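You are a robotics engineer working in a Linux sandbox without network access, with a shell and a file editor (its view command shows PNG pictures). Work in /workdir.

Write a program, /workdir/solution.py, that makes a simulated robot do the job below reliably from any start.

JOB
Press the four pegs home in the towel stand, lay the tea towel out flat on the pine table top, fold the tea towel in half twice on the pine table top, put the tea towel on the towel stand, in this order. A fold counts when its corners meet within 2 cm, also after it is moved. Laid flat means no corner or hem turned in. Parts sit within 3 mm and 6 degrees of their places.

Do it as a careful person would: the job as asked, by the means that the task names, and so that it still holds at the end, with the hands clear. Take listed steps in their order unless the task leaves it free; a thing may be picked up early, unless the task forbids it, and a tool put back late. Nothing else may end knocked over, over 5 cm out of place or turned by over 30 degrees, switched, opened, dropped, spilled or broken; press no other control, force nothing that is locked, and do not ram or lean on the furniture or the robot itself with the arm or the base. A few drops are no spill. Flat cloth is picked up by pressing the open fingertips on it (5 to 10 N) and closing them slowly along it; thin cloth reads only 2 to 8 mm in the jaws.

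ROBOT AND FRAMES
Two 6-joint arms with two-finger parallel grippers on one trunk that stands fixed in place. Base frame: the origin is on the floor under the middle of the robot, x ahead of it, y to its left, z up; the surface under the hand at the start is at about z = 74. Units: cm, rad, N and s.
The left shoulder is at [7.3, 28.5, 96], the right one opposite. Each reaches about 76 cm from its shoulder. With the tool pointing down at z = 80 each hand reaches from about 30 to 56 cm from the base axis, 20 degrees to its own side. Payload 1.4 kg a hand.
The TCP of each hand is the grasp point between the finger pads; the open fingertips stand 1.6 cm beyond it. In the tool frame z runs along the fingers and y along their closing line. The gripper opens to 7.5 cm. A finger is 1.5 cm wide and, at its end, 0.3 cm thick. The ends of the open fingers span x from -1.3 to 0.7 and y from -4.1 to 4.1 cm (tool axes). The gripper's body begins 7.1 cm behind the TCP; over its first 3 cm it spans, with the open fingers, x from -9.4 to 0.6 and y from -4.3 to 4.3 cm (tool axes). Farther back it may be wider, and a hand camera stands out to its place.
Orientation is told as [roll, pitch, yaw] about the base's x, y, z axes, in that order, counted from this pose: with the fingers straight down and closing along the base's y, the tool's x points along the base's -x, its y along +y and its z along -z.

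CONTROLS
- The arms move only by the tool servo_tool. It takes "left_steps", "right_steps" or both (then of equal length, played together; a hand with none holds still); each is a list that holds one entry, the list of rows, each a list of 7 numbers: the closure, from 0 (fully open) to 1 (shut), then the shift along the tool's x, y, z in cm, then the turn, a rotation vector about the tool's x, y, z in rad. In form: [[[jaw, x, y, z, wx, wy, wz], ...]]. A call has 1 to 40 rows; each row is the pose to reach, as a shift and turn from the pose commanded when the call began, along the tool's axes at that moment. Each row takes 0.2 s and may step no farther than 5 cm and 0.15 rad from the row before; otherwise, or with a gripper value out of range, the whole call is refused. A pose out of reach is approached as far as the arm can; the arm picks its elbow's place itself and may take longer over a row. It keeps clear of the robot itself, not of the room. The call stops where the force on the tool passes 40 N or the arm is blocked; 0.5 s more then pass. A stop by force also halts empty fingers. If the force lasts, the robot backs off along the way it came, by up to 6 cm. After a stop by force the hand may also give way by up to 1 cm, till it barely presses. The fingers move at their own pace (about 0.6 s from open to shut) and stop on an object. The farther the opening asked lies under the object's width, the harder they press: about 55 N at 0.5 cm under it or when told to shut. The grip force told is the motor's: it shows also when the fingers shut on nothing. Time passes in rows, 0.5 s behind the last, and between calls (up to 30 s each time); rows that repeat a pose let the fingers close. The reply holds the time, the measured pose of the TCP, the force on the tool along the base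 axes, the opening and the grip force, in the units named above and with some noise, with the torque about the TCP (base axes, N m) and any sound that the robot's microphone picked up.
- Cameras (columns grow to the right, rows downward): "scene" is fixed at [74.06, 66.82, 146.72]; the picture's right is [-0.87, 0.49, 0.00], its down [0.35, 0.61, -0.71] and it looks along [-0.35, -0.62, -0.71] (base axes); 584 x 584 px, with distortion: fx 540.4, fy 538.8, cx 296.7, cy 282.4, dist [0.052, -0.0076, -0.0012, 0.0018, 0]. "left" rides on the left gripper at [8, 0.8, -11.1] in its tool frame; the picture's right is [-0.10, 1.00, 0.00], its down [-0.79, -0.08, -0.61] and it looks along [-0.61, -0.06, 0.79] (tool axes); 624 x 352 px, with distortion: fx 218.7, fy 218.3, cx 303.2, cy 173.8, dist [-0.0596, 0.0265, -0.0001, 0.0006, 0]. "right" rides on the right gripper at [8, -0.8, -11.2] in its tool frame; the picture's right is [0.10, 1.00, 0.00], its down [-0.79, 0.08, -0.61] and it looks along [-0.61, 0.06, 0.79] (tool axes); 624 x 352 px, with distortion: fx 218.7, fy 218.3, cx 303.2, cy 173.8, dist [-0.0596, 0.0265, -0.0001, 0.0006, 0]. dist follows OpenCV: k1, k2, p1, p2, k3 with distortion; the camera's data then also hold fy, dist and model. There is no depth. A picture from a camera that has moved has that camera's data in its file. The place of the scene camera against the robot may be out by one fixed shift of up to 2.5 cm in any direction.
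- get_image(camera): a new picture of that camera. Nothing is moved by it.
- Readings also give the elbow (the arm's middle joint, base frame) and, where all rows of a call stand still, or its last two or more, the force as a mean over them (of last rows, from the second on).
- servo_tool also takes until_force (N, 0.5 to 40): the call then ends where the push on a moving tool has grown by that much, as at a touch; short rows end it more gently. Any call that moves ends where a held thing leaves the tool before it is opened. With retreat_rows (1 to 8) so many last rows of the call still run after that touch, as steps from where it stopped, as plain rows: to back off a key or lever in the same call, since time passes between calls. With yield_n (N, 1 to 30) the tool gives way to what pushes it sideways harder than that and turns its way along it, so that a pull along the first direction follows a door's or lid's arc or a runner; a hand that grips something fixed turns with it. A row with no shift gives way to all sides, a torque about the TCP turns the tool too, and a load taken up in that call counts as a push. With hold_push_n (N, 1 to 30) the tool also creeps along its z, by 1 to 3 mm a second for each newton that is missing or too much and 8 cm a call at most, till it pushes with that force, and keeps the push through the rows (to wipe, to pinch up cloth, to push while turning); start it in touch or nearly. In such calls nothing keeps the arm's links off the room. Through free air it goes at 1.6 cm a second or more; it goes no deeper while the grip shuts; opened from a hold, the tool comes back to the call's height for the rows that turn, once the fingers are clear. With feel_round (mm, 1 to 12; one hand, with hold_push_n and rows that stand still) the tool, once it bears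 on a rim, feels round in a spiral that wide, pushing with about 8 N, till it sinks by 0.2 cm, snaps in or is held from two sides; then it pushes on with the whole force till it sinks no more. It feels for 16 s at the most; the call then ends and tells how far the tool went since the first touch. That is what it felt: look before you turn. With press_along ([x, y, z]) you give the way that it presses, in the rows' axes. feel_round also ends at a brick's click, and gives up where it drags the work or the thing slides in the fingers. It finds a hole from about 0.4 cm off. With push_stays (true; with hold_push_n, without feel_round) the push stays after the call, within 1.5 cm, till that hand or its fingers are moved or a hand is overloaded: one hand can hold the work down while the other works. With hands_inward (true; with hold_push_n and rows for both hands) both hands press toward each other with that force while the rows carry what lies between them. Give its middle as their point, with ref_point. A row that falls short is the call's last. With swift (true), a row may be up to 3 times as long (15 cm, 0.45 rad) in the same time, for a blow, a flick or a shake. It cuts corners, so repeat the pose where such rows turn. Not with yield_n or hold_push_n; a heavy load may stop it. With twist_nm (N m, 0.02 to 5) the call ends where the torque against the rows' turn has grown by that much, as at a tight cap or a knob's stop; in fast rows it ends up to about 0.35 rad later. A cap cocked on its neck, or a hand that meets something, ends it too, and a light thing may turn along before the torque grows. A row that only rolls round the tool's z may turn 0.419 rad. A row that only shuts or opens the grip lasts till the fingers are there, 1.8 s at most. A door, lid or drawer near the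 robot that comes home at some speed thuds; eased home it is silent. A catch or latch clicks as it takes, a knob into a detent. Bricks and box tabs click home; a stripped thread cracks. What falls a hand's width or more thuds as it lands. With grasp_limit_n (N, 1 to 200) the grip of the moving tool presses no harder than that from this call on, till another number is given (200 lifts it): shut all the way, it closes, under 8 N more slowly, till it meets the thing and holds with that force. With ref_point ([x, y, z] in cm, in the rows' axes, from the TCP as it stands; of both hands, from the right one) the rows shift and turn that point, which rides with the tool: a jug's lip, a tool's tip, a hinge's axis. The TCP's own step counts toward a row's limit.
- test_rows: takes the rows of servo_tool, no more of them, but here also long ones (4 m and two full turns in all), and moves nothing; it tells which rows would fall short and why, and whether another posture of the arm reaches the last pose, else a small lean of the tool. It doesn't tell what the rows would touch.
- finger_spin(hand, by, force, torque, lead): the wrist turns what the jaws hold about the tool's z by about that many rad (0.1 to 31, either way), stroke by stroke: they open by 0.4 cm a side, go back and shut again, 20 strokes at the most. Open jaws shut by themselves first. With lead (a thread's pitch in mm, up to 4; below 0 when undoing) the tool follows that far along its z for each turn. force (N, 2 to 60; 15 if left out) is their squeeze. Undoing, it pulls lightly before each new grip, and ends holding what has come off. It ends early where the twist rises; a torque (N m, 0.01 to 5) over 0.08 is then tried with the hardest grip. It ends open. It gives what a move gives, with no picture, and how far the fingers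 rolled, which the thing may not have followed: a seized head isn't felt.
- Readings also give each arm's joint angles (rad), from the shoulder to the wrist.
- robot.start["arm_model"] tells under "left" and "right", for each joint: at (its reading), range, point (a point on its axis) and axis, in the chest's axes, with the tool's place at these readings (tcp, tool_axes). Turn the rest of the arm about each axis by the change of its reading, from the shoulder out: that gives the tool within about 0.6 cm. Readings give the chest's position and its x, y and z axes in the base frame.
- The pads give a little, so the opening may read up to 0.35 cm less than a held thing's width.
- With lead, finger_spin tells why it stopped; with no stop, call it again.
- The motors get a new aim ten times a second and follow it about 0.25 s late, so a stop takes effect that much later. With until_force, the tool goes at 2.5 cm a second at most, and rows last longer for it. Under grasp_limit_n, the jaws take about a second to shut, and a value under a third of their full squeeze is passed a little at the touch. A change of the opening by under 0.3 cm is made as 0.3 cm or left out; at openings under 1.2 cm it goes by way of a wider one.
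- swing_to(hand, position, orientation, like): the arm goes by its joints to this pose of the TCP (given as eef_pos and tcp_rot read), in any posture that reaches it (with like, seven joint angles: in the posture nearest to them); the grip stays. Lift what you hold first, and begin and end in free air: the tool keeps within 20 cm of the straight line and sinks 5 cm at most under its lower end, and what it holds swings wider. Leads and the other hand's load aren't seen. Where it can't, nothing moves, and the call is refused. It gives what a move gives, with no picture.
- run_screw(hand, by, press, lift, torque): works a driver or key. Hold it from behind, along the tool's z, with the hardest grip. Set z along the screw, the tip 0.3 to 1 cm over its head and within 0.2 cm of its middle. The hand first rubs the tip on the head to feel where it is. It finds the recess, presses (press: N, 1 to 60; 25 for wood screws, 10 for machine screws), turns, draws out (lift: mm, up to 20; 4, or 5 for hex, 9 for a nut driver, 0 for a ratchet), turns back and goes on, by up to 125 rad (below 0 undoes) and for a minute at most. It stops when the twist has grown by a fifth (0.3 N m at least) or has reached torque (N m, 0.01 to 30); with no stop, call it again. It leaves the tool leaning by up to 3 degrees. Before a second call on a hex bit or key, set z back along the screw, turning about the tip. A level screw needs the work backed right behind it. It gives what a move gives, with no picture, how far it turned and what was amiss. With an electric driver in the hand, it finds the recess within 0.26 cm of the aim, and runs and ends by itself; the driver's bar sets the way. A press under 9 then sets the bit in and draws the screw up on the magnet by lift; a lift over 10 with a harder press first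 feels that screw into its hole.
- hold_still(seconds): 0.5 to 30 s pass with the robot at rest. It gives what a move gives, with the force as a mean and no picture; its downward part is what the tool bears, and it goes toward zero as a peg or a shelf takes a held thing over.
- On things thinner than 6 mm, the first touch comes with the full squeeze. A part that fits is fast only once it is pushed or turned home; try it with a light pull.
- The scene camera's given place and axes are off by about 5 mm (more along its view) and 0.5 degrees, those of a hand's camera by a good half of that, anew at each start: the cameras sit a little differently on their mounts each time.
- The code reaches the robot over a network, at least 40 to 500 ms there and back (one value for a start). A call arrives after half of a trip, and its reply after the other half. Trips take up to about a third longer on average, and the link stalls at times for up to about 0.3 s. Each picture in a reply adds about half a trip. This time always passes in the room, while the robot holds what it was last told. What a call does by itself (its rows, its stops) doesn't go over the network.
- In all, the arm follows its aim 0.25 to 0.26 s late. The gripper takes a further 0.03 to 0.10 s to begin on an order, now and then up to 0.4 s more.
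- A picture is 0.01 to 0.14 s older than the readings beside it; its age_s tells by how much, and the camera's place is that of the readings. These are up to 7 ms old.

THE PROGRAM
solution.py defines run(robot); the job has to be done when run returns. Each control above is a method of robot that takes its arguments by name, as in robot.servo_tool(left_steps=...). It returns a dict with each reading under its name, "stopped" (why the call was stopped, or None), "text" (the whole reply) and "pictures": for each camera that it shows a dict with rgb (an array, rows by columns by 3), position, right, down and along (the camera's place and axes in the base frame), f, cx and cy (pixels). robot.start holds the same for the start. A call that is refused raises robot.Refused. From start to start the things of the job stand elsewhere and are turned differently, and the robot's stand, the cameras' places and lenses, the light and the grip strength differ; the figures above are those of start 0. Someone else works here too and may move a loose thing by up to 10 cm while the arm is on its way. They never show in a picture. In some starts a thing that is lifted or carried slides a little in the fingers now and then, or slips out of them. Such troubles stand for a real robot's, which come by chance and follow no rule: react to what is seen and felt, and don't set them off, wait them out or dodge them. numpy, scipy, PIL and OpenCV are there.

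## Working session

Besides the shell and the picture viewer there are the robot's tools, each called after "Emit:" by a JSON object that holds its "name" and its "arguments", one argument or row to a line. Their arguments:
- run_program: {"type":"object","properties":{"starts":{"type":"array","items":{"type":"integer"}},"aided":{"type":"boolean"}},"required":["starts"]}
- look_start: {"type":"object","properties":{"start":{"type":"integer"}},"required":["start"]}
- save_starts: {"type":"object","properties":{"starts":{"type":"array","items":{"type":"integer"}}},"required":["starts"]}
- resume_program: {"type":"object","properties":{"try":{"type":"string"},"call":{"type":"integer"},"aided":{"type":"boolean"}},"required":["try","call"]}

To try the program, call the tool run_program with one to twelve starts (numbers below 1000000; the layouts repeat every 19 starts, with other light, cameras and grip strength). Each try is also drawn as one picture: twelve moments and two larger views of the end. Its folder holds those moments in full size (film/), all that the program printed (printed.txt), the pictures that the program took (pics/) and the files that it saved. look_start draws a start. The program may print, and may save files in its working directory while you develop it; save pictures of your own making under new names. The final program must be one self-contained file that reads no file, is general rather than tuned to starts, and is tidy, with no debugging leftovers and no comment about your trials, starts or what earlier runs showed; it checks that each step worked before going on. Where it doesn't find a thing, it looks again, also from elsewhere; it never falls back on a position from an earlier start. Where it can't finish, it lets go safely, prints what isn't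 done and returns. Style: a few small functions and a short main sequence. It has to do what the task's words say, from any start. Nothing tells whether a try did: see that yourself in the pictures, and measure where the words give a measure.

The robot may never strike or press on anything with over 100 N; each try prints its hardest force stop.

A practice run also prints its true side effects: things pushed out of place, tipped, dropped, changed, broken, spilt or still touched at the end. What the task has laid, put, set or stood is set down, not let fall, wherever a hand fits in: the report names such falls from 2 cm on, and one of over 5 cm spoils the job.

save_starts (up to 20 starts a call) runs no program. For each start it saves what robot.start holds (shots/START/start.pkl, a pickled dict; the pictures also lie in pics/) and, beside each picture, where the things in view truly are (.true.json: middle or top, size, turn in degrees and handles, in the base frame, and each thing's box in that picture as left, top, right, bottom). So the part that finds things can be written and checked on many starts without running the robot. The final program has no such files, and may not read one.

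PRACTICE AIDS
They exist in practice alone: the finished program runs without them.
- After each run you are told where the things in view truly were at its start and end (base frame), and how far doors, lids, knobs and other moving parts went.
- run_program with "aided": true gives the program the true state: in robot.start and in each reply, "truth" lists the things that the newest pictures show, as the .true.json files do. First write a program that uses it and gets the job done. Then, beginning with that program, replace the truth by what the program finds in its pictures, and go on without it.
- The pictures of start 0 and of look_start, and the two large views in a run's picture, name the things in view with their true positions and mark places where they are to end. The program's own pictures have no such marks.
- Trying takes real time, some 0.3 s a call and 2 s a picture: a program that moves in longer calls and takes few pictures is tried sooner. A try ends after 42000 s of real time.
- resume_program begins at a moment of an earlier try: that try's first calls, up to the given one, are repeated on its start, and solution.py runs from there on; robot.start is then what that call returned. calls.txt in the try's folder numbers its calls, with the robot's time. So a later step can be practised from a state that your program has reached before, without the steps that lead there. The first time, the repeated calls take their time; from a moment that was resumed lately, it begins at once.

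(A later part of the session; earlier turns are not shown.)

```bash
cd /workdir; cat src/p8_towel.py src/p9_main.py
```

```text
# ---------------------------------------------------------------- taking and leaving cloth

def holds_cloth(arm):
    return 0.02 < arm.width() < 0.9


def check_held(*arms):
    if not all(map(holds_cloth, arms)):
        raise Trouble("the towel slipped out of the fingers")


def sight_corner(arm, guess, inward, facing):
    """Looks from straight above for the corner near guess. Gives its tip."""
    for height, ahead, aside in ((8, 4.5, 0), (10, 2, 2), (10, 2, -3), (12, 7, 0)):
        tip = guess + height * UP + ahead * way(facing) + (1 + aside) * way(inward)
        arm.move(arm.placed(tip, lean(facing, -10) @ hand(facing), margins=[1.0]), jaw=0.5)
        found = find_corner(arm.look(), guess, inward, 4 + abs(aside))
        if found is not None:
            return found
    raise Trouble("a corner of the towel is not to be seen")


def pinch_pose(arm, edge, inward, facing, inset, gap=0.8):
    """One fingertip on the table just outside the cloth's edge, the other on the cloth; and the jaw for that."""
    middle = at(edge, TABLE) + (inset - gap) / 2 * way(inward)
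    for tilt in sorted(range(-20, 42, 2), key=abs):
        turn = lean(inward, 3) @ lean(facing, tilt) @ hand(facing)
        point = middle - FINGER * turn[:, 2] - np.interp(tilt, [-8, 0, 8], [-0.3, 0.17, 0.65]) * turn[:, 0]
        if arm.reaches(point, turn) and arm.reaches(point + 3 * UP, turn):
            return point, turn, 1 - (inset + gap) / OPENING
    raise Trouble("a corner of the towel is out of reach")


def close_slowly(arm, pose):
    play({arm: [pose] * 6}, {arm: np.linspace(arm.jaw, 1, 6)[1:]})


def press_down(arm, point, turn, jaw):
    """Presses the fingertips on what lies at this pose. Gives the point aimed at."""
    arm.move(*((point + h * UP, turn) for h in (6, 2.5, 1.5)), jaw=jaw)
    point = point - 0.6 * at(arm.pose()[0] - point, 0)
    arm.move((point + 0.7 * UP, turn), arm.pressing(point - 0.3 * UP, turn, 8), step=1.5)
    return point


def pinch(arm, point, turn, jaw):
    """Presses the open fingertips down, closes them along the cloth and lifts it a little."""
    point = press_down(arm, point, turn, jaw)
    close_slowly(arm, arm.goal())
    arm.move((point + 2 * UP, turn), step=2, jaw=1.0)
    return holds_cloth(arm) and arm.width() > 0.075


def pinch_corner(arm, guess, inward, facing):
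    for inset in (2.6, 2.8, 3.1, 2.8):
        corner = sight_corner(arm, guess, inward, facing)
        play = GEAR_PLAY * np.sin(np.radians(facing - heading(corner - arm.root))) ** 2 * way(facing)
        if pinch(arm, *pinch_pose(arm, corner - play, inward, facing, inset)):
            return
    raise Trouble("the towel could not be pinched up")


def press_on(arm, place, turn, jaw):
    """Sets the fingertips on the cloth, firmly enough to draw it along."""
    point = tip_at(place, turn)[0]
    arm.move((point + 8 * UP, turn), (point + 1.4 * UP, turn), jaw=jaw, step=2.5)
    settle({arm: place}, (1, 1, 0))
    arm.move(arm.pressing(at(arm.goal()[0], point[2]), turn, 5), step=0.8)
    arm.pressed = point, turn


def draw(vectors, escort=None):
    """Hands that press on the cloth draw all that lies under them along; the escort goes to its pose meanwhile."""
    ends, poses = {}, dict(escort or {})
    for arm, vector in vectors.items():
        point, turn = arm.pressed = arm.pressed[0] + vector, arm.pressed[1]
        ends[arm] = arm.tip() + vector + max(0.7 - 0.2 * norm(vector), 0) * unit(vector)
        poses[arm] = arm.pressing(point + unit(vector), turn, 5)
    together(poses, step=0.8)
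    settle(ends, (1, 1, 0))


def lift_off(arm):
    arm.move((arm.pose()[0] + 6 * UP, arm.pressed[1]), step=2)


def slide(arm, start, vector, facing, jaw):
    press_on(arm, start, arm.placed(start, hand(facing))[1], jaw)
    draw({arm: vector})
    lift_off(arm)


def iron(arm, places, facing, jaw):
    """Presses the cloth flat at these places."""
    for place in places:
        point, turn = arm.placed(place, hand(facing))
        arm.move((press_down(arm, point, turn, jaw) + 5 * UP, turn), step=2)


def iron_corner(arm, corner, inward, facing):
    corner = sight_corner(arm, corner, inward, facing)
    iron(arm, [corner + inset * way(inward) + 0.3 * UP for inset in (4.0, 2.8)], facing, 0.8)


def scoop(arm, lip, overhang, inward, side):
    """Brings the lower finger up under the cloth that juts out at lip and closes, so that no layer is pushed in.

    Gives the place on the cloth up to which the fingertips reach."""
    def lower_finger(out, up, jaw=0.0):
        across = np.cos(np.radians(tilt)) * way(inward) + np.sin(np.radians(tilt)) * UP
        return lip - out * way(inward) + up * UP + (1 - jaw) * OPENING / 2 * across

    for tilt in range(37, 10, -3):
        turn = lean(inward, tilt) @ hand(inward + side)
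        below = np.clip(OPENING * np.sin(np.radians(tilt)) - 1.2, 2, 3.2)
        start = max(overhang + 1.2 - below * np.tan(np.radians(tilt)), 1.0)
        path = [tip_at(lower_finger(*place), turn) for place in ((4.5, 3), (4.5, 0), (start + 1.6, -below))]
        if arm.can_take(*((point - 0.9 * way(inward) - 0.4 * UP, turn) for point, _ in path)):
            break
    arm.move(*path, jaw=0.0, step=1.5)
    for share in (0, 0.35, 0.7, 1):
        arm.jaw = 0.45 * share
        settle({arm: lower_finger(start + share ** 2 * (0.3 - start), (below + 0.3) * share - below, arm.jaw)}, steps=5)
    reached, (point, turn) = arm.tip() - lower_finger(0, 0, arm.jaw) + lip, arm.goal()
    play({arm: [(point + 0.3 * k * UP, turn) for k in range(1, 7)]}, {arm: np.linspace(arm.jaw, 1, 6)[1:]})
    arm.grip(1.0)
    return at(reached, TABLE)


def jut_out(arm, edge, corner, diagonal, facing, wanted, single):
    """Slides a corner until it juts out over an edge of the table. Gives its tip, its heading and the overhang."""
    point, normal = edge
    inset, height, jaw = (3.8, 0.1, 1.0) if single else (8, 0.5, 0.5)
    for attempt in range(5):
        corner = sight_corner(arm, corner, diagonal, facing)
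        diagonal = hem_headings(arm.view, corner, diagonal).mean() if single else diagonal
        seen = find_edge(arm.view, corner + (point - corner) @ way(normal) * way(normal), normal, 1.5, least=0.08)
        overhang = ((point if seen is None else seen) - corner) @ way(normal)
        if -0.25 - 0.1 * attempt < overhang - wanted < 0.27 + 0.03 * attempt or attempt == 4:
            return corner, diagonal, overhang
        miss = (overhang - wanted) * way(normal)
        start = at(corner, TABLE + height) + inset * way(diagonal)
        slide(arm, start + max((point - start) @ way(normal) + 0.7, 0) * way(normal), miss, facing, jaw)
        corner = corner + miss


def back_out(arm, inward):
    """Opens the empty fingers and takes them back from the table's edge and up."""
    arm.shift(-1.2 * UP, jaw=0.45)
    point, turn = arm.goal()
    arm.move(*((point - 3.5 * way(inward) + height * UP, turn) for height in (1, 8)), step=1.5)


def lay_back(arm, tip):
    """Lays the held layers down with the fingertips over tip."""
    tip = at(tip, TABLE + 1.8)
    arm.move(tip_at(tip + UP, arm.goal()[1]), step=1.5)
    settle({arm: tip}, steps=5)
    let_go(arm)


def grip_at_edge(arm, edge, corner, diagonal, inward, side, layers):
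    """Takes so many layers by the faces of a corner, at an edge of the table given by a point and its inward heading.

    Gives the way from the corner to the fingertips and the corner's heading."""
    normal, facing = edge[1], inward + side
    for wanted in np.array([2.1, 2.1, 2.3]) + 0.15 * (layers > 1):
        corner, diagonal, overhang = jut_out(arm, edge, corner, diagonal, facing, wanted, layers == 1)
        middle = way(np.clip(diagonal, inward - 4, inward + 25))
        clear = 0.5 * abs(np.tan(np.radians(inward - normal)))
        lip = at(corner, TABLE) + overhang / (middle @ way(normal)) * middle - clear * way(inward)
        log('edge grip', arm.side, overhang, diagonal, inward)
        depth = at(scoop(arm, lip, (lip - corner) @ way(inward), inward, side) - corner, 0)
        left_behind = None if layers == 1 else find_left_behind(arm.look(), *arm.pose(), corner, diagonal)
        if not holds_cloth(arm):
            log('RETRY scoop', arm.width())
            back_out(arm, inward)
        elif left_behind is not None:
            log('RETRY left behind', left_behind - corner)
            corner = left_behind
            lay_back(arm, corner + depth + 0.7 * way(inward))
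            iron_corner(arm, corner, diagonal, facing)
        else:
            return depth, diagonal
    raise Trouble("the towel's layers could not all be gripped")


def eased(arm):
    """The commanded pose less the pull on the cloth, by which the hand would spring away on opening."""
    point, turn = arm.goal()
    lag = at(point - arm.pose()[0], 0)
    log('lag', arm.side, lag)
    return point - max(norm(lag) - 0.8, 0) * unit(lag), turn


def let_go(*arms):
    """Opens a little, and each hand in turn backs off along the corner it held, which lays that down."""
    together({arm: eased(arm) for arm in arms})
    together({arm: arm.goal() for arm in arms}, jaw=0.72)
    for arm in arms:
        point, turn = arm.pose()[0], arm.goal()[1]
        out, upright = unit(at(-turn[:, 1] * np.sign(turn[2, 1]), 0)), hand(heading(-turn[:, 0]))
        tip = point + FINGER * turn[:, 2] + 3 * out
        arm.move(arm.placed(tip + 0.6 * UP, between((tip, turn), (tip, upright), 0.5)[1]),
                 arm.placed(tip + 8 * UP, upright), step=1.5)
        arm.make_way()


def lay_onto(cell, tips, course, path, corner=None):
    """Brings the held corners back against course and down, with the fingertips to their places, and lets go.

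    If the corner under the right hand is given, both hands go by a last look at it."""
    def places(ahead, height):
        return {arm: at(tip + shift, TABLE + height) + ahead * way(course) for arm, (tip, _) in tips.items()}

    def poses(ahead, height):
        return {arm: arm.placed(tip, tips[arm][1], margins=[2.3, 1.0]) for arm, tip in places(ahead, height).items()}

    shift = np.zeros(3)
    together(*(poses(*place) for place in path), step=1.5)
    seen = None if corner is None else find_corner(cell.right.look(), corner, course + 45, 3.5)
    shift = shift if seen is None else seen - corner
    log('close look', seen is not None, shift @ way(course), shift @ way(course + 90))
    together(poses(0.5, 1.7), step=1.5)
    settle(places(0, 1.8), steps=5)
    check_held(*tips)
    let_go(cell.right, cell.left)


# ---------------------------------------------------------------- the towel

SPREAD_AT = np.array([46.0, -18.5, TABLE])  # the middle of the near hem when the towel is laid out
SPREAD_COURSE, FOLD_COURSE, SECOND_COURSE = 12, 70, -14  # the headings along which it is laid out and folded
HEM_HALF = TOWEL_WIDTH / 2 - 1.35  # from the middle of a hem to the fingertips that hold its corner
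CORNER_ANGLE = 98  # between the hems of a flat corner, seen from its rounded tip


def locate_towel(cell, z=TABLE):
    """The towel's corners, anticlockwise from the near left one, and the area it covers."""
    views = [cell.scene()]
    for arm, place, tilt in ((cell.right, [46, -24, 103], 40), (cell.right, [36, -30, 98], 10),
                             (cell.left, [38, 22, 101], 20), (None, None, None)):
        found = find_towel(views, z)
        if found is not None:
            return found
        if arm is not None:
            arm.move(arm.placed(np.array(place), lean(0, tilt) @ hand(0)))
            views.append(matched(arm.look(), views[0], z))
            cell.park(arm)
    raise Trouble("the towel is not to be seen")


def check_folded(cell, z, share, longest):
    """Makes sure that the towel at height z covers no more than this share of its area. Gives its middle."""
    corners, area = locate_towel(cell, z)
    log('folded', area / 1360, norm(corners - np.roll(corners, -1, 0)))
    if area > share * TOWEL_WIDTH * TOWEL_LENGTH or norm(corners - np.roll(corners, -1, 0)).max() > longest:
        raise Trouble("the towel's layers do not lie on each other")
    return corners.mean(0)


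def lies_flat(corners, area, slack):
    """Whether the towel shows its whole area and no side is short by more than slack; the free far hem by less."""
    short = [TOWEL_WIDTH, TOWEL_LENGTH] * 2 - norm(corners - np.roll(corners, -1, 0))
    return all(short < slack * np.array([1, 1, 0.6, 1])) and area > 0.92 * TOWEL_WIDTH * TOWEL_LENGTH


def shake_out(cell):
    """Swings the towel back and forth by its near corners, throws it out and draws it back down on the table."""
    left, right, course = cell.left, cell.right, SPREAD_COURSE

    def held(ahead, height, forward=None):
        if forward is None:
            forward = min(np.interp(ahead, [-10, 28], [58, 88]), np.interp(height, [20, 33, 41], [55, 80, 90]))
        middle, side = SPREAD_AT + ahead * way(course) + height * UP, 12 + 23 * min(height / 20, 1)
        turns = (lean(course, forward) @ lean(course - 90, tilt) @ hand(course - 90) for tilt in (side, 0))
        return {arm: arm.placed(middle + sign * (HEM_HALF - 0.5) * way(course + 90), turn, course, [1.0])
                for arm, sign, turn in zip((left, right), (1, -1), turns)}

    def low(ahead, height, tilt):
        middle = SPREAD_AT + ahead * way(course) + height * UP
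        return {arm: arm.placed(middle + sign * HEM_HALF * way(course + 90),
                                lean(course - sign * 45, tilt) @ hand(course - 90 - sign * 45))
                for arm, sign in ((left, 1), (right, -1))}

    together(held(3, 20, 20), held(0, 44), held(16.3, 44.7), step=3.5, rest=8)
    check_held(left, right)
    swing = [held(*place) for place in ((4.3, 44.7), (-7.7, 44.7), (4.6, 40), (17, 38.8), (29.3, 41.3), (28.9, 35.6),
                                        (26.6, 27.1), (20.6, 18.4), (18.6, 15.4))]
    play({arm: [station[arm] for station in swing] for arm in (left, right)}, swift=True)
    together(held(14, 15.4, 45), low(7, 12, 29), low(2.5, 6, 19), low(0, 1.5, 15), step=3)
    together({arm: arm.goal() for arm in (left, right)}, jaw=0.6)
    together({arm: (arm.goal()[0] + 8 * UP, arm.goal()[1]) for arm in (left, right)}, step=2)


def take_near_corners(cell):
    """The right hand takes its corner at the table's right edge, then the left hand takes its own at the near edge."""
    left, right, corners = cell.left, cell.right, locate_towel(cell)[0]
    course = heading(corners[2:].sum(0) - corners[:2].sum(0))
    first, second = sight_corner(right, corners[0], course - 45, 45), sight_corner(right, corners[1], course + 45, -30)
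    goal = at([48, cell.side_edge[0][1] + 0.5], TABLE)
    beside, inset = goal + [-3, 28.5, 0], 3.7 * way(course - 61) + 0.1 * UP
    farthest = max(first, beside, key=lambda place: norm(place - left.root))
    press_on(left, first + inset, left.placed(farthest + inset, hand(-55), margins=[3.0])[1], 1.0)
    press_on(right, second + 3.2 * way(course + 45) + 0.1 * UP, right.placed(goal + 3 * way(0), hand(-30))[1], 1.0)
    draw({left: beside - first, right: goal - second})
    lift_off(right)
    grips = {right: grip_at_edge(right, cell.side_edge, goal, course + 45, 60, -90, 1)}
    right.shift(3 * UP, step=2)
    for goal, other in ((cell.spot + [12, 9.5, 0], [22, -18.5, 8]), (cell.spot + [1, 6, 0], [20, -13, 9])):
        draw({left: goal - beside}, {right: right.placed(cell.spot + other, right.goal()[1])})
        beside = goal
    lift_off(left)
    grips[left] = grip_at_edge(left, (cell.spot, 0), goal, -35, 0, -90, 1)
    left.shift(3 * UP + 3 * way(0), step=2)
    return grips


def lay_flat(cell):
    """Shakes the towel out by two corners until it lies flat."""
    for slack in (2.0, 2.4, 2.8, 3.4):
        try:
            take_near_corners(cell)
            shake_out(cell)
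            cell.park(cell.left, cell.right)
            if lies_flat(*locate_towel(cell), slack):
                return
        except Trouble as trouble:
            log('RETRY flat', trouble)
            print(f"Laying the towel out again: {trouble}.")
            stand_back(cell)
    raise Trouble("the towel does not come to lie flat")


def survey(cell, find, facing, places):
    """What find makes of the right hand's picture, at the first of these places that shows it."""
    for place in places:
        cell.right.move(cell.right.placed(np.array(place), lean(facing, -12) @ hand(facing)))
        found = find(cell.right.look())
        if found is not None:
            return found
    raise Trouble("the table's edges and the tray are not to be seen")


def find_room(cell):
    """Finds the table's right edge, and the spot on its near edge with room between the tray and the stand."""
    above_tray = [41, -30, 97], [45, -25, 97], [38, -34, 97], [43, -27, 103]
    tray = survey(cell, find_tray, 90, above_tray)
    edge = survey(cell, lambda view: find_edge(view, [31, -31], 0, 8), 90, above_tray)[0]
    cell.side_edge = survey(cell, lambda view: find_edge(view, [48, -45], 90, 8), -30,
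                            ([51, -45, 86], [49, -42, 92], [53, -47, 90])), 90
    cell.park(cell.right)
    across = way(FOLD_COURSE)
    least = (tray @ across).max() + 4
    most = (square(cell.locate_stand(), BOARD_HALF, TABLE) @ across).min() - TOWEL_LENGTH / 2 - 3.5
    chosen = min(max(least, np.array([edge, -7.5, 0]) @ across), most)
    cell.spot = np.array([edge, (chosen - edge * across[0]) / across[1], TABLE])
    log('room', cell.spot, cell.side_edge[0])


def hem_held(cell, middle, course, ahead, height, forward, askew=0):
    """The poses in which the hands hold the near hem across course, so far ahead of middle and so high."""
    middle, half = middle + ahead * way(course) + height * UP, (HEM_HALF - 1.4) * way(course + 90)
    outward = np.interp(course, [SPREAD_COURSE, FOLD_COURSE], [SPREAD_COURSE, -40])
    return {cell.left: cell.left.placed(middle + half, lean(outward, 0.8 * forward) @ hand(course - 90 - askew)),
            cell.right: cell.right.placed(middle - half - np.interp(height, [15, 36], [0, 1.5]) * UP,
                                          lean(course, forward) @ hand(course - 90))}


def lift_towel(cell):
    """Hangs the towel from its near corners. Gives how each hand holds its corner."""
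    grips = take_near_corners(cell)
    together(hem_held(cell, SPREAD_AT, FOLD_COURSE - 35, -4, 20, 20),
             hem_held(cell, SPREAD_AT, FOLD_COURSE - 30, -2, 42, 45), step=2.5)
    return grips


def flat_corner(arm, guess, inward, slack):
    """The tip of the corner near guess, or None; and whether its hems meet at a right angle, within slack."""
    tip = find_corner(arm.look(), guess, inward, 7)
    return tip, tip is not None and abs(np.ptp(hem_headings(arm.view, tip, inward)) - CORNER_ANGLE) < slack


def trail_lower_half(cell, slack):
    """Trails the hanging towel's lower half on the table from the chosen spot on. Gives its two corners."""
    aim, course = cell.spot, FOLD_COURSE
    for _ in range(6):
        held = partial(hem_held, cell, aim + TOWEL_WIDTH / 2 * way(course - 90), course)
        together(held(3, 41, 40), held(-5, 43, 40), step=2.5, rest=3)
        together(held(-5, 41.4, 40), held(5, 37.7, 40), held(12.5, 31.5, 40), held(19, 24.6, 40), held(23.5, 18.2, 35),
                 held(13.7, 11.5, -3, 14), step=2)
        check_held(cell.left, cell.right)
        near, near_flat = flat_corner(cell.left, cell.spot + way(0), FOLD_COURSE - 45, slack)
        if near is None:
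            continue
        far, far_flat = flat_corner(cell.right, near + TOWEL_WIDTH * way(FOLD_COURSE - 90), FOLD_COURSE + 45, slack)
        miss, veer = cell.spot - near, 0 if far is None else FOLD_COURSE - 90 - heading(far - near)
        log('landed', near_flat, far_flat, miss, veer)
        placed = -1.7 < miss[0] < 1.3 and abs(miss[1]) < 1.8 and abs(veer) < 4
        if placed and near_flat and far_flat and norm(far - near) > TOWEL_WIDTH - 1.5:
            return near, far
        aim, course = aim + 0.8 * miss, course + 0.7 * veer
    raise Trouble("the towel's lower half does not come to lie straight")


def begin_first_fold(cell):
    """Lifts the flat towel and trails half of it down again; lays it flat anew if that fails."""
    for slack in (12, 20):
        try:
            return lift_towel(cell), *trail_lower_half(cell, slack)
        except Trouble as trouble:
            log('RETRY fold', trouble)
            print(f"Beginning the fold again: {trouble}.")
            stand_back(cell)
            lay_flat(cell)
    return lift_towel(cell), *trail_lower_half(cell, 35)


def roll_crease(cell, middle, course):
    """Draws the upper half out and brings it back towards the far hem's middle, till the bend lies halfway."""
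    held = partial(hem_held, cell, middle + 0.5 * way(course + 90), course - 4)
    together(held(23, 18.2, 35), held(13.9, 11.5, -3, 14), step=2)


def fold_once(cell):
    """Lays the towel's near corners on its far ones and presses the crease."""
    left, right = cell.left, cell.right
    grips, near, far = begin_first_fold(cell)
    course, tips = heading(far - near) + 90, {}
    roll_crease(cell, (near + far) / 2, course)
    log('rolled', (left.tip() - near) @ way(course), (right.tip() - far) @ way(course))
    for arm, corner, diagonal in ((right, far + 0.9 * way(course - 90) - 0.6 * way(course), course + 45),
                                  (left, near + 0.1 * way(course + 90) + 2.9 * way(course), course - 45)):
        depth, was = grips[arm]
        tips[arm] = (corner + rot(np.radians(diagonal - was) * UP) @ depth + 0.3 * way(diagonal),
                     lean(diagonal, 31) @ hand(diagonal - 92))
    lay_onto(cell, tips, course, ((7, 7), (3.4, 3.8), (1.4, 2)))
    crease = near + (TOWEL_LENGTH / 2 - 1.7) * way(course) + 0.2 * UP
    iron(left, [crease + d * way(course - 90) for d in (15, 9, 3.2)], course - 180, 0.6)
    left.make_way()
    check_folded(cell, TABLE + 0.3, 0.58, TOWEL_WIDTH + 4)
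    cell.open_corner = near, course - 45


def ends_held(cell, span, aim, ahead, height, skew=0):
    """The poses in which the hands hold an end of the once folded towel, the right one so far ahead of aim."""
    left, right, course = cell.left, cell.right, SECOND_COURSE
    tip = aim + ahead * way(course) + height * UP
    return {right: right.placed(tip, lean(course + 90, 25) @ hand(course + 100), margins=[1.5]),
            left: left.placed(tip + span * way(course + 90) - skew * way(course),
                              lean(course - 90, 30) @ hand(course + 75))}


def trail_over_edge(cell, span):
    """Hangs the once folded towel over the table's edge and draws its lower half up on the table.

    Gives that half's open corner and the heading of its length."""
    spot, course, across = cell.spot, SECOND_COURSE, way(SECOND_COURSE + 90)
    aim, pull = spot + across, 29.5
    for _ in range(5):
        held = partial(ends_held, cell, span, aim)
        together(held(3, 12), held(1, 24), held(-7.5, 34), step=2.5, rest=3)
        together(held(-7.5, 25), held(0.5, 24), held(9.5, 20, 0.5), held(17.5, 13, 0.8), held(pull - 4, 7, 0.8),
                 held(pull, 5, 0.8), held(pull - 5, 10), held(pull - 11, 13.5), held(pull - 17, 12.5), step=2)
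        check_held(cell.left, cell.right)
        corner = find_corner(cell.right.look(), spot, course + 45, 11)
        end = find_corner(cell.left.look(), spot + 0.8 * UP + (TOWEL_LENGTH / 2 - 1) * across, course - 45, 11)
        if corner is not None:
            miss = spot + [1, 0.5, 0] - corner
            if end is not None and miss[0] < 1.7 and abs(miss[1]) < 3:
                return corner, heading(end - corner) - 90
            aim, pull = aim + 0.8 * miss[1] * across, pull + max(miss[0], 0)
    raise Trouble("the towel's lower half does not come to lie on the table")


def fold_again(cell):
    """Takes one end of the once folded towel by its open corner and its crease, and lays it on the other end."""
    left, right, (corner, diagonal) = cell.left, cell.right, cell.open_corner
    depth, _ = grip_at_edge(right, (cell.spot, 0), corner, diagonal, 0, 90, 2)
    turn = right.goal()[1]
    crease = at(right.tip() - depth, TABLE + 0.6) + (TOWEL_LENGTH / 2 - 0.6) * way(diagonal + 45)
    right.move(tip_at(at(right.tip(), TABLE + 2.2), lean(90, 14) @ turn))
    pinch_corner(left, crease, diagonal - 80, diagonal + 10)
    span = (left.tip() - right.tip()) @ way(diagonal + 45)
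    corner, course = trail_over_edge(cell, span + 0.9)
    tip = corner + depth + 0.9 * way(0) - 0.5 * way(course + 90)
    lay_onto(cell, {left: (tip + span * way(course + 90), lean(course - 35, 25) @ hand(course + 55)),
                    right: (tip, turn)}, course, ((4.3, 10.5), (2, 7.3), (0.9, 4)), corner)
    iron_corner(left, corner, course + 45, course - 45)
    left.make_way()
    check_folded(cell, TABLE + 0.6, 0.32, TOWEL_LENGTH / 2 + 5)
    cell.open_corner = corner, course + 45


def trail(arm, middle, course, places, **options):
    """Takes the held corners through places: how far ahead of middle, how high over the board, how much leaning."""
    arm.move(*(arm.placed(at(middle, BOARD + height) + ahead * way(course), lean(course, forward) @ hand(course - 90))
               for ahead, height, forward in places), **options)


def put_on_stand(cell):
    """The left hand takes all four corners, hangs the towel over the stand and lays it down towards itself."""
    arm, (corner, diagonal), stand = cell.left, cell.open_corner, cell.locate_stand()
    inward = min(diagonal, 15)
    grip_at_edge(arm, (cell.spot, 0), corner, diagonal, inward, -90, 4)
    trail(arm, arm.tip(), inward, ((2, 3, 35), (6, 10, 20), (12, 30, 20)), step=2.5)
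    seen = find_stand(cell.scene())
    log('stand again', stand, seen)
    stand = stand if seen is None or norm((seen - stand)[:2]) > 12 else seen
    course = np.clip(stand[2], *heading(at(stand, 0) - 8 * way(0) - arm.root) + np.array([-8, 45]))
    middle = at(stand, BOARD) - 1.3 * way(course + 90)
    trail(arm, middle, course, ((14, 33, 30), (15, 27, 30)), step=2.5, rest=4)
    check_held(arm)
    trail(arm, middle, course, ((14, 24, 30), (9, 21, 25), (3, 15, 20), (-3, 8, 25), (-6.5, 3.5, 35), (-8, 1.2, 40)),
          step=2)
    let_go(arm)
    iron_corner(arm, middle - 11 * way(course), course, course - 90)
    arm.make_way()
    if norm((check_folded(cell, BOARD + 0.6, 0.34, TOWEL_LENGTH / 2 + 5) - stand)[:2]) > 6.5:
        raise Trouble("the towel does not lie in the middle of the stand")


# ---------------------------------------------------------------- the job

def put_towel_down(cell):
    """Trails what the hands hold of the towel down on the table."""
    arms = [arm for arm in (cell.left, cell.right) if holds_cloth(arm)]
    if arms and norm(arms[0].tip() - arms[-1].tip()) > 24:
        shake_out(cell)
    elif arms:
        middle = np.mean([arm.tip() for arm in arms], axis=0)
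        path = ([at(RELAY + 12 * way(0), middle[2]), RELAY + [4, 0, 3]] if middle[2] > TABLE + 8
                else [at(middle, TABLE + 2.5) + 4 * unit(at(RELAY - middle, 0))])
        move({arm: [arm.placed(arm.tip() - middle + place, arm.goal()[1]) for place in path] for arm in arms}, step=2)


def raise_hand(arm):
    """Opens the hand unless it holds a peg, and takes it up, from under the table's edge by way of a step back."""
    if not holds_peg(arm):
        arm.grip(min(arm.jaw, 0.5))
    tip, turn = arm.tip(), arm.pose()[1]
    tip = tip - 4 * (tip[2] < TABLE - 0.5) * unit(at(turn[:, 2], 0))
    arm.move(tip_at(tip, turn), arm.placed(at(tip, max(tip[2], TABLE + 13)), turn), step=2)


def stand_back(cell):
    """Puts down what the hands hold and takes them out of the way, as far as that can be done."""
    steps = [partial(put_towel_down, cell)]
    for step in (raise_hand, stand_peg, Arm.make_way, cell.park):
        steps += [partial(step, cell.right), partial(step, cell.left)]
    for step in steps:
        with contextlib.suppress(Trouble, cell.robot.Refused):
            step()


def run(robot):
    cell = Cell(robot)
    to_do = [("press the four pegs home", [calibrate, press_pegs]),
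             ("lay the towel out flat", [find_room, lay_flat]),
             ("fold it in half", [fold_once]),
             ("fold it in half again", [fold_again]),
             ("put it on the stand", [put_on_stand])]
    try:
        while to_do:
            for step in to_do[0][1]:
                step(cell)
            to_do.pop(0)
    except (Trouble, robot.Refused) as trouble:
        log('GAVE UP', trouble)
        stand_back(cell)
        print(f"Stopped because {trouble}. Not done: {'; '.join(name for name, _ in to_do)}.")
```

```bash
cd /workdir; python3 dev/ad.py 126 2>&1 | tail -20; python3 dev/ad.py 124 2>&1 | tail -16; python3 dev/ad.py 125 2>&1 | tail -16; diff <(grep -n "far + \|near + 0.1\|def roll_crease" -A0 src_124/p8_towel.py) <(grep -n "far + \|near + 0.1\|def roll_crease" src/p8_towel.py); cat dev/ad.py
```

```text
D-A (fold2 along, left): after fold1 | before scoop | in jaws(-z,x) | at release | after | ironed | stack jaws | end      C-B: fold1 | f2 | ironed | end    AD-BC: f2 | ironed | end
216  0.1  0.2 |  0.3  0.0 |  0.4  0.1 |  0.4  0.1 |  0.1 -0.2 |  0.1 -0.2 |  0.3 -0.1 |  0.1  0.0   #  0.5 -0.2 | -0.5  0.3 | -0.4  0.4 | -0.5  0.3   #  0.3  0.6 |  0.3  0.5 |  0.4  1.0 |
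217  0.3 -0.1 |  0.3 -0.1 |  0.6  0.2 |  0.7  0.1 |  0.2  0.5 |  0.2  0.4 |  0.4  0.5 |  0.1  0.5   #  0.5 -0.1 | -0.7  0.5 | -0.7  0.5 | -0.7  0.4   #  0.6  0.0 |  0.6  0.1 |  0.5  0.1 |
218 -0.1  0.1 | -0.1  0.4 |  0.6  0.5 |  0.5  0.5 | -0.3  1.0 | -0.2  1.1 | -0.3  1.1 | -0.7  0.9   # -0.1 -0.7 | -0.2  0.0 | -0.2  0.1 | -0.0  0.1   #  0.3 -0.2 |  0.2 -0.2 |  0.3 -0.3 |
219 -0.7 -0.3 | -0.7  0.0 | -0.1 -0.0 | -0.1  0.1 | -0.4 -0.1 | -0.4 -0.1 | -0.1 -0.1 | -0.1 -0.2   #  0.2 -0.8 | -0.1 -0.0 | -0.2 -0.0 | -0.2 -0.1   #  0.6 -0.1 |  0.6 -0.0 |  0.3  0.1 |
221 -0.2  0.6 |  0.0  0.9 |  0.8  1.1 |  0.7  1.3 |  0.0  1.4 |  0.0  1.4 |  0.1  1.6 | -0.4  1.6   # -0.1 -0.3 | -0.1  0.4 | -0.1  0.5 | -0.1  0.3   # -0.4  0.6 | -0.5  0.7 | -0.5  0.8 |
222  0.2 -0.3 |  0.1  0.3 |  0.5  0.3 |  0.5  0.3 |  0.1  0.1 |  0.2  0.0 |  0.3  0.1 |  0.0  0.0   #  0.2 -0.9 | -0.8 -0.8 | -0.9 -0.7 | -0.3 -1.0   #  0.5 -0.3 |  0.5 -0.2 |  0.6 -0.2 |
223 -0.3  0.3 | -0.2  0.4 |  0.2  0.6 |  0.1  0.6 | -0.6  0.9 | -0.5  0.9 | -0.3  1.2 | -0.8  1.2   #  0.2 -0.7 |  0.0 -0.1 |  0.0 -0.1 |  0.0  0.2   #  0.2  0.1 |  0.2  0.1 |  0.6 -0.2 |
224 -0.9  0.1 | -0.7  0.4 | -0.4  0.4 | -0.4  0.4 | -0.8  0.2 | -0.8  0.2 | -0.9  0.8 | -1.5 -0.4   #  0.2 -1.4 |  0.0 -2.8 | -0.1 -2.7 |  0.7 -1.8   #  0.5 -0.6 |  0.5 -0.7 |  0.8 -0.2 |
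226 -0.2  0.3 | -0.1  0.4 |  0.5  0.4 |  0.5  0.5 | -0.1  0.8 |  0.1  0.9 |  0.2  0.9 | -0.2  0.9   # -0.1 -0.3 | -0.2  0.5 | -0.1  0.5 | -0.4  0.5   #  0.1  0.2 |  0.1  0.2 |  0.0  0.2 |
227 -0.1 -0.1 |  0.0  0.0 |  0.3 -0.0 |  0.2 -0.0 |  0.0  0.0 |  0.0  0.0 |  0.2  0.0 | -0.2  0.1   #  0.5 -1.5 | -0.5  0.2 | -0.4  0.2 | -0.5  0.0   #  0.8  0.0 |  0.8  0.0 |  1.1  0.1 |
D-A (fold2 along, left): after fold1 | before scoop | in jaws(-z,x) | at release | after | ironed | stack jaws | end      C-B: fold1 | f2 | ironed | end    AD-BC: f2 | ironed | end
192 -0.2  0.0 | -0.1  0.3 |  0.4  0.6 |  0.3  0.5 | -0.1  0.4 | -0.2  0.4 |  0.1  0.5 |  0.0  0.3   # -0.1 -0.8 | -0.6 -0.1 | -0.6 -0.1 | -0.4  0.2   #  0.7 -0.2 |  0.6 -0.1 |  0.6  0.2 |
193 -0.5  1.5 |  0.4  0.7 |  1.9  1.7 |  2.0 -0.7 | -0.0  1.8 | -0.1  1.7 |  0.4  2.0 | -0.2  1.8   # -0.3 -0.3 | -0.1  0.6 | -0.1  0.7 | -0.2  0.7   # -0.6  0.2 | -0.7  0.2 | -0.7  0.3 |
194  1.5  0.1 |  1.5  0.3 |  1.8  0.5 |  1.8  0.5 |  0.9  1.0 |  1.3  1.0 |  1.5  1.1 |  0.9  1.4   #  0.5 -1.4 | -0.7 -1.0 | -0.7 -1.0 | -0.1 -1.1   #  0.8 -0.1 |  0.8 -0.3 |  1.1 -0.0 |
195  0.3 -0.2 |  0.1  0.0 |  0.8  0.2 |  0.8  0.2 |  0.1  0.5 |  0.2  0.5 |  0.3  0.7 |  0.0  0.7   #  0.9 -0.4 | -0.7  0.6 | -0.6  0.7 | -0.9  0.3   #  0.5  0.3 |  0.4  0.3 |  0.4  0.3 |
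196  0.3  0.2 |  0.3  0.5 |  0.8  0.7 |  0.8  0.7 | -0.1  1.5 |  0.0  1.4 |  0.3  1.9 | -0.5  1.5   #  0.6 -0.2 | -0.6  0.3 | -0.6  0.3 | -0.5  0.2   # -0.2  0.9 | -0.2  1.0 | -0.4  0.8 |
197 -0.4  0.2 | -0.2  0.3 |  0.2  0.4 |  0.2  0.5 | -0.6  0.8 | -0.5  0.7 | -0.4  0.8 | -0.8  0.5   # -0.4  0.9 | -0.0 -0.8 | -0.0 -0.8 | -0.0 -1.0   #  0.1 -0.1 |  0.1 -0.1 |  0.4 -0.1 |
198 -0.2  0.7 |  0.0  0.7 |  0.4  0.7 |  0.3  0.7 | -0.5  0.7 | -0.6  0.8 | -0.2  1.2 | -0.8  1.1   #  0.8 -7.0 | -0.2  0.6 | -0.2  0.6 | -0.6  0.3   #  0.3 -0.3 |  0.3 -0.4 |  0.2 -0.5 |
199  0.2 -0.3 |  0.1 -0.2 |  1.0 -0.1 |  0.9 -0.0 |  0.3  0.2 |  0.4  0.2 |  0.4  0.3 |  0.3  0.4   #  0.5 -0.9 | -0.9 -0.3 | -0.8 -0.3 | -0.6 -0.3   #  0.4 -0.2 |  0.4 -0.2 |  0.7 -0.1 |
200 -1.0  1.1 | -0.6  1.3 | -0.3  1.5 | -0.2  1.5 | -0.9  1.4 | -0.9  1.4 | -0.4  1.7 | -1.1  1.5   # -0.3 -0.2 |  0.1 -0.2 |  0.2 -0.1 |  0.0  0.1   # -0.0  0.3 | -0.0  0.3 | -0.0  0.4 |
201  0.2  0.1 |  0.2  0.0 |  0.8 -0.2 |  0.8 -0.1 |  0.1  0.2 |  0.2  0.1 |  0.4  0.3 | -0.0  0.5   #  0.6 -0.6 | -0.9  0.5 | -0.8  0.6 | -0.9  0.3   # -0.2  0.6 | -0.3  0.5 |  0.1  0.7 |
202 -0.2  0.3 |  0.0  0.5 |  0.9  0.7 |  0.8  0.7 | -0.3  1.0 | -0.2  1.0 | -0.0  1.0 | -0.4  0.9   #  0.2 -0.5 | -0.2  0.0 | -0.3  0.0 | -0.2  0.0   #  0.2 -0.1 |  0.2 -0.1 |  0.3 -0.0 |
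203  1.2  0.7 |  2.0  0.6 |  2.7  0.5 |  2.7  0.5 |  0.4  1.0 |  1.2  0.9 |  1.8  1.8 |  0.8  1.7   #  0.4 -1.2 | -1.1 -0.3 | -1.1 -0.3 | -0.8 -0.3   #  0.8 -0.1 |  0.8 -0.4 |  0.9 -0.8 |
D-A (fold2 along, left): after fold1 | before scoop | in jaws(-z,x) | at release | after | ironed | stack jaws | end      C-B: fold1 | f2 | ironed | end    AD-BC: f2 | ironed | end
204 -0.4 -0.6 | -0.5 -0.4 | -0.2 -0.3 | -0.2 -0.3 | -0.5 -0.6 | -0.6 -0.7 | -0.4 -0.3 | -0.8 -0.7   #  0.2 -2.1 | -0.1 -3.0 | -0.1 -3.0 |  0.0 -2.1   #  0.2 -0.8 |  0.2 -0.8 |  0.7 -0.4 |
206 -0.9  0.3 | -0.7  0.6 | -0.3  0.8 | -0.3  0.8 | -0.8  0.6 | -0.7  0.6 | -0.6  0.9 | -0.8  0.8   # -0.4 -1.8 |  0.3 -0.2 |  0.2 -0.3 |  0.1 -0.1   #  0.3  0.2 |  0.3  0.3 |  0.4  0.3 |
207 -0.8  0.5 | -0.5  0.8 |  0.1  0.8 |  0.1  0.9 | -0.5  0.8 | -0.5  0.8 | -0.3  1.1 | -0.7  1.1   # -0.2 -2.0 |  0.2 -0.7 |  0.2 -0.7 | -0.2 -1.1   #  0.5 -0.5 |  0.5 -0.5 |  0.4 -0.9 |
208 -0.2  0.0 | -0.2  0.2 |  0.3  0.1 |  0.3  0.1 | -0.4  0.4 | -0.4  0.4 | -0.2  0.6 | -0.7  0.6   #  0.0 -1.5 | -0.5 -0.3 | -0.5 -0.3 | -0.5 -0.3   # -0.5  0.9 | -0.5  0.9 | -0.7  0.5 |
209 -0.6 -0.3 | -0.6  0.0 | -0.3 -0.0 | -0.3  0.1 | -0.5 -0.0 | -0.5 -0.1 | -0.4  0.1 | -0.6 -0.2   # -0.4 -2.5 | -0.0 -0.9 | -0.1 -0.8 |  0.1 -0.9   #  0.5 -0.2 |  0.5 -0.2 |  0.6 -0.1 |
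210 -0.2  0.2 | -0.2  0.4 |  0.3  0.7 |  0.5  0.7 | -0.5  1.0 | -0.4  1.0 | -0.0  1.2 | -0.7  1.0   # -0.6 -3.6 | -0.2 -0.1 | -0.1 -0.1 | -0.1 -0.5   #  0.4  0.2 |  0.4  0.2 | -0.1 -0.9 |
211  0.3 -0.8 |  0.0 -0.1 |  0.4  0.1 |  0.4  0.2 |  0.0  0.3 |  0.1  0.2 |  0.3  0.3 |  0.1  0.4   #  0.9 -1.4 | -1.0 -0.1 | -1.0 -0.1 | -1.0 -0.0   #  0.2 -0.4 |  0.2 -0.4 |  0.4 -0.5 |
212 -0.3  0.5 | -0.1  0.6 |  0.3  0.6 |  0.5  0.6 | -0.2  0.8 | -0.3  0.7 | -0.3  1.0 | -0.4  0.8   #  0.3 -1.9 | -0.2 -0.3 | -0.3 -0.2 | -0.2 -0.3   #  0.2 -0.1 |  0.1 -0.1 |  0.3  0.1 |
213 -0.2 -0.2 | -0.3  0.1 |  0.3  0.2 |  0.2  0.2 | -0.2  0.6 | -0.1  0.5 |  0.2  0.4 | -0.0  0.5   #  0.3 -1.4 | -0.5 -0.0 | -0.4 -0.0 | -0.1  0.2   #  0.7  0.4 |  0.6  0.5 |  0.5  0.7 |
214 -0.2 -0.5 | -0.2 -0.4 |  0.4 -0.3 |  0.4 -0.2 | -0.3  0.1 | -0.3  0.0 | -0.1  0.2 | -0.5 -0.0   #  0.2 -1.9 | -0.6 -1.4 | -0.6 -1.4 | -0.4 -1.8   #  0.2 -0.0 |  0.2 -0.1 |  0.1 -0.3 |
215 -0.4 -0.5 | -0.5 -0.4 |  0.2 -0.3 |  0.2 -0.2 | -0.5  0.0 | -0.5  0.0 | -0.4  0.2 | -0.8 -0.0   # -0.0 -2.1 | -0.1 -2.2 | -0.2 -2.2 |  0.3 -2.2   #  0.5 -1.0 |  0.4 -1.0 |  0.8 -1.1 |
1,2c1,3
< 423:    for arm, corner, diagonal in ((right, far + 0.9 * way(course - 90) - 0.8 * way(course), course + 45),
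< 424:                                  (left, near + 0.1 * way(course + 90) + 2.6 * way(course), course - 45)):
---
> 421:def roll_crease(cell, middle, course):
> 434:    for arm, corner, diagonal in ((right, far + 0.9 * way(course - 90) - 0.6 * way(course), course + 45),
> 435:                                  (left, near + 0.1 * way(course + 90) + 2.9 * way(course), course - 45)):
exec(open('/workdir/dev/dv.py').read())
def g(v): return '%4.1f %4.1f'%tuple(v[:2])
print('D-A (fold2 along, left): after fold1 | before scoop | in jaws(-z,x) | at release | after | ironed | stack jaws | end      C-B: fold1 | f2 | ironed | end    AD-BC: f2 | ironed | end')
for run in sys.argv[1:]:
  for f in sorted(glob.glob(f'/workdir/runs/{run}_start*/data.jsonl')):
    D=[json.loads(l) for l in open(f)]; r=f.split('/')[-2]
    K=lambda k,c=lambda d:1:[d for d in D if d['kind']==k and c(d)]
    if not K('end') or not K('iron1'): continue
    A=np.array; i1=K('iron1')[0]; F=K('face',lambda d:len(d['at'])==2); R=K('release',lambda d:d['which']=='ABCD' or d['which']=='AD' and d['side']=='right'); f2=A(K('fold2')[0]['miss']); I=K('iron2'); S=K('face',lambda d:len(d['jaws'])==4); E=A(K('end')[0]['miss'])
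    if not(F and R and I and S): continue
    F=F[-1]; J=A(F['jaws']); RJ=A(R[0]['jaws']); i2=A(I[0]['at'])[:,:2]@rot(UP*np.radians(45))[:2,:2].T; E=E[:,:2]@rot(UP*np.radians(45))[:2,:2].T; SJ=A(S[-1]['jaws']); SJ=np.c_[SJ[:,2],SJ[:,0]]@rot(UP*np.radians(30))[:2,:2].T
    w=lambda ad:[ad[1],-ad[0]]
    print(r[9:],g(w(i1['AD'])),'|',g(A(F['at'][1])-F['at'][0]),'|',g((J[1]-J[0])[[2,0]]*[1,-1]),'|',g((RJ[-1]-RJ[0])[[2,0]]*[1,-1]),'|',g(f2[3]-f2[0]),'|',g(i2[3]-i2[0]),'|',g(SJ[3]-SJ[0]),'|',g(E[3]-E[0]),'  #',g(w(i1['BC'])),'|',g(f2[2]-f2[1]),'|',g(i2[2]-i2[1]),'|',g(E[2]-E[1]),'  #',*[g((q[0]+q[3]-q[1]-q[2])/2)+' |' for q in (f2,i2,E)])
```

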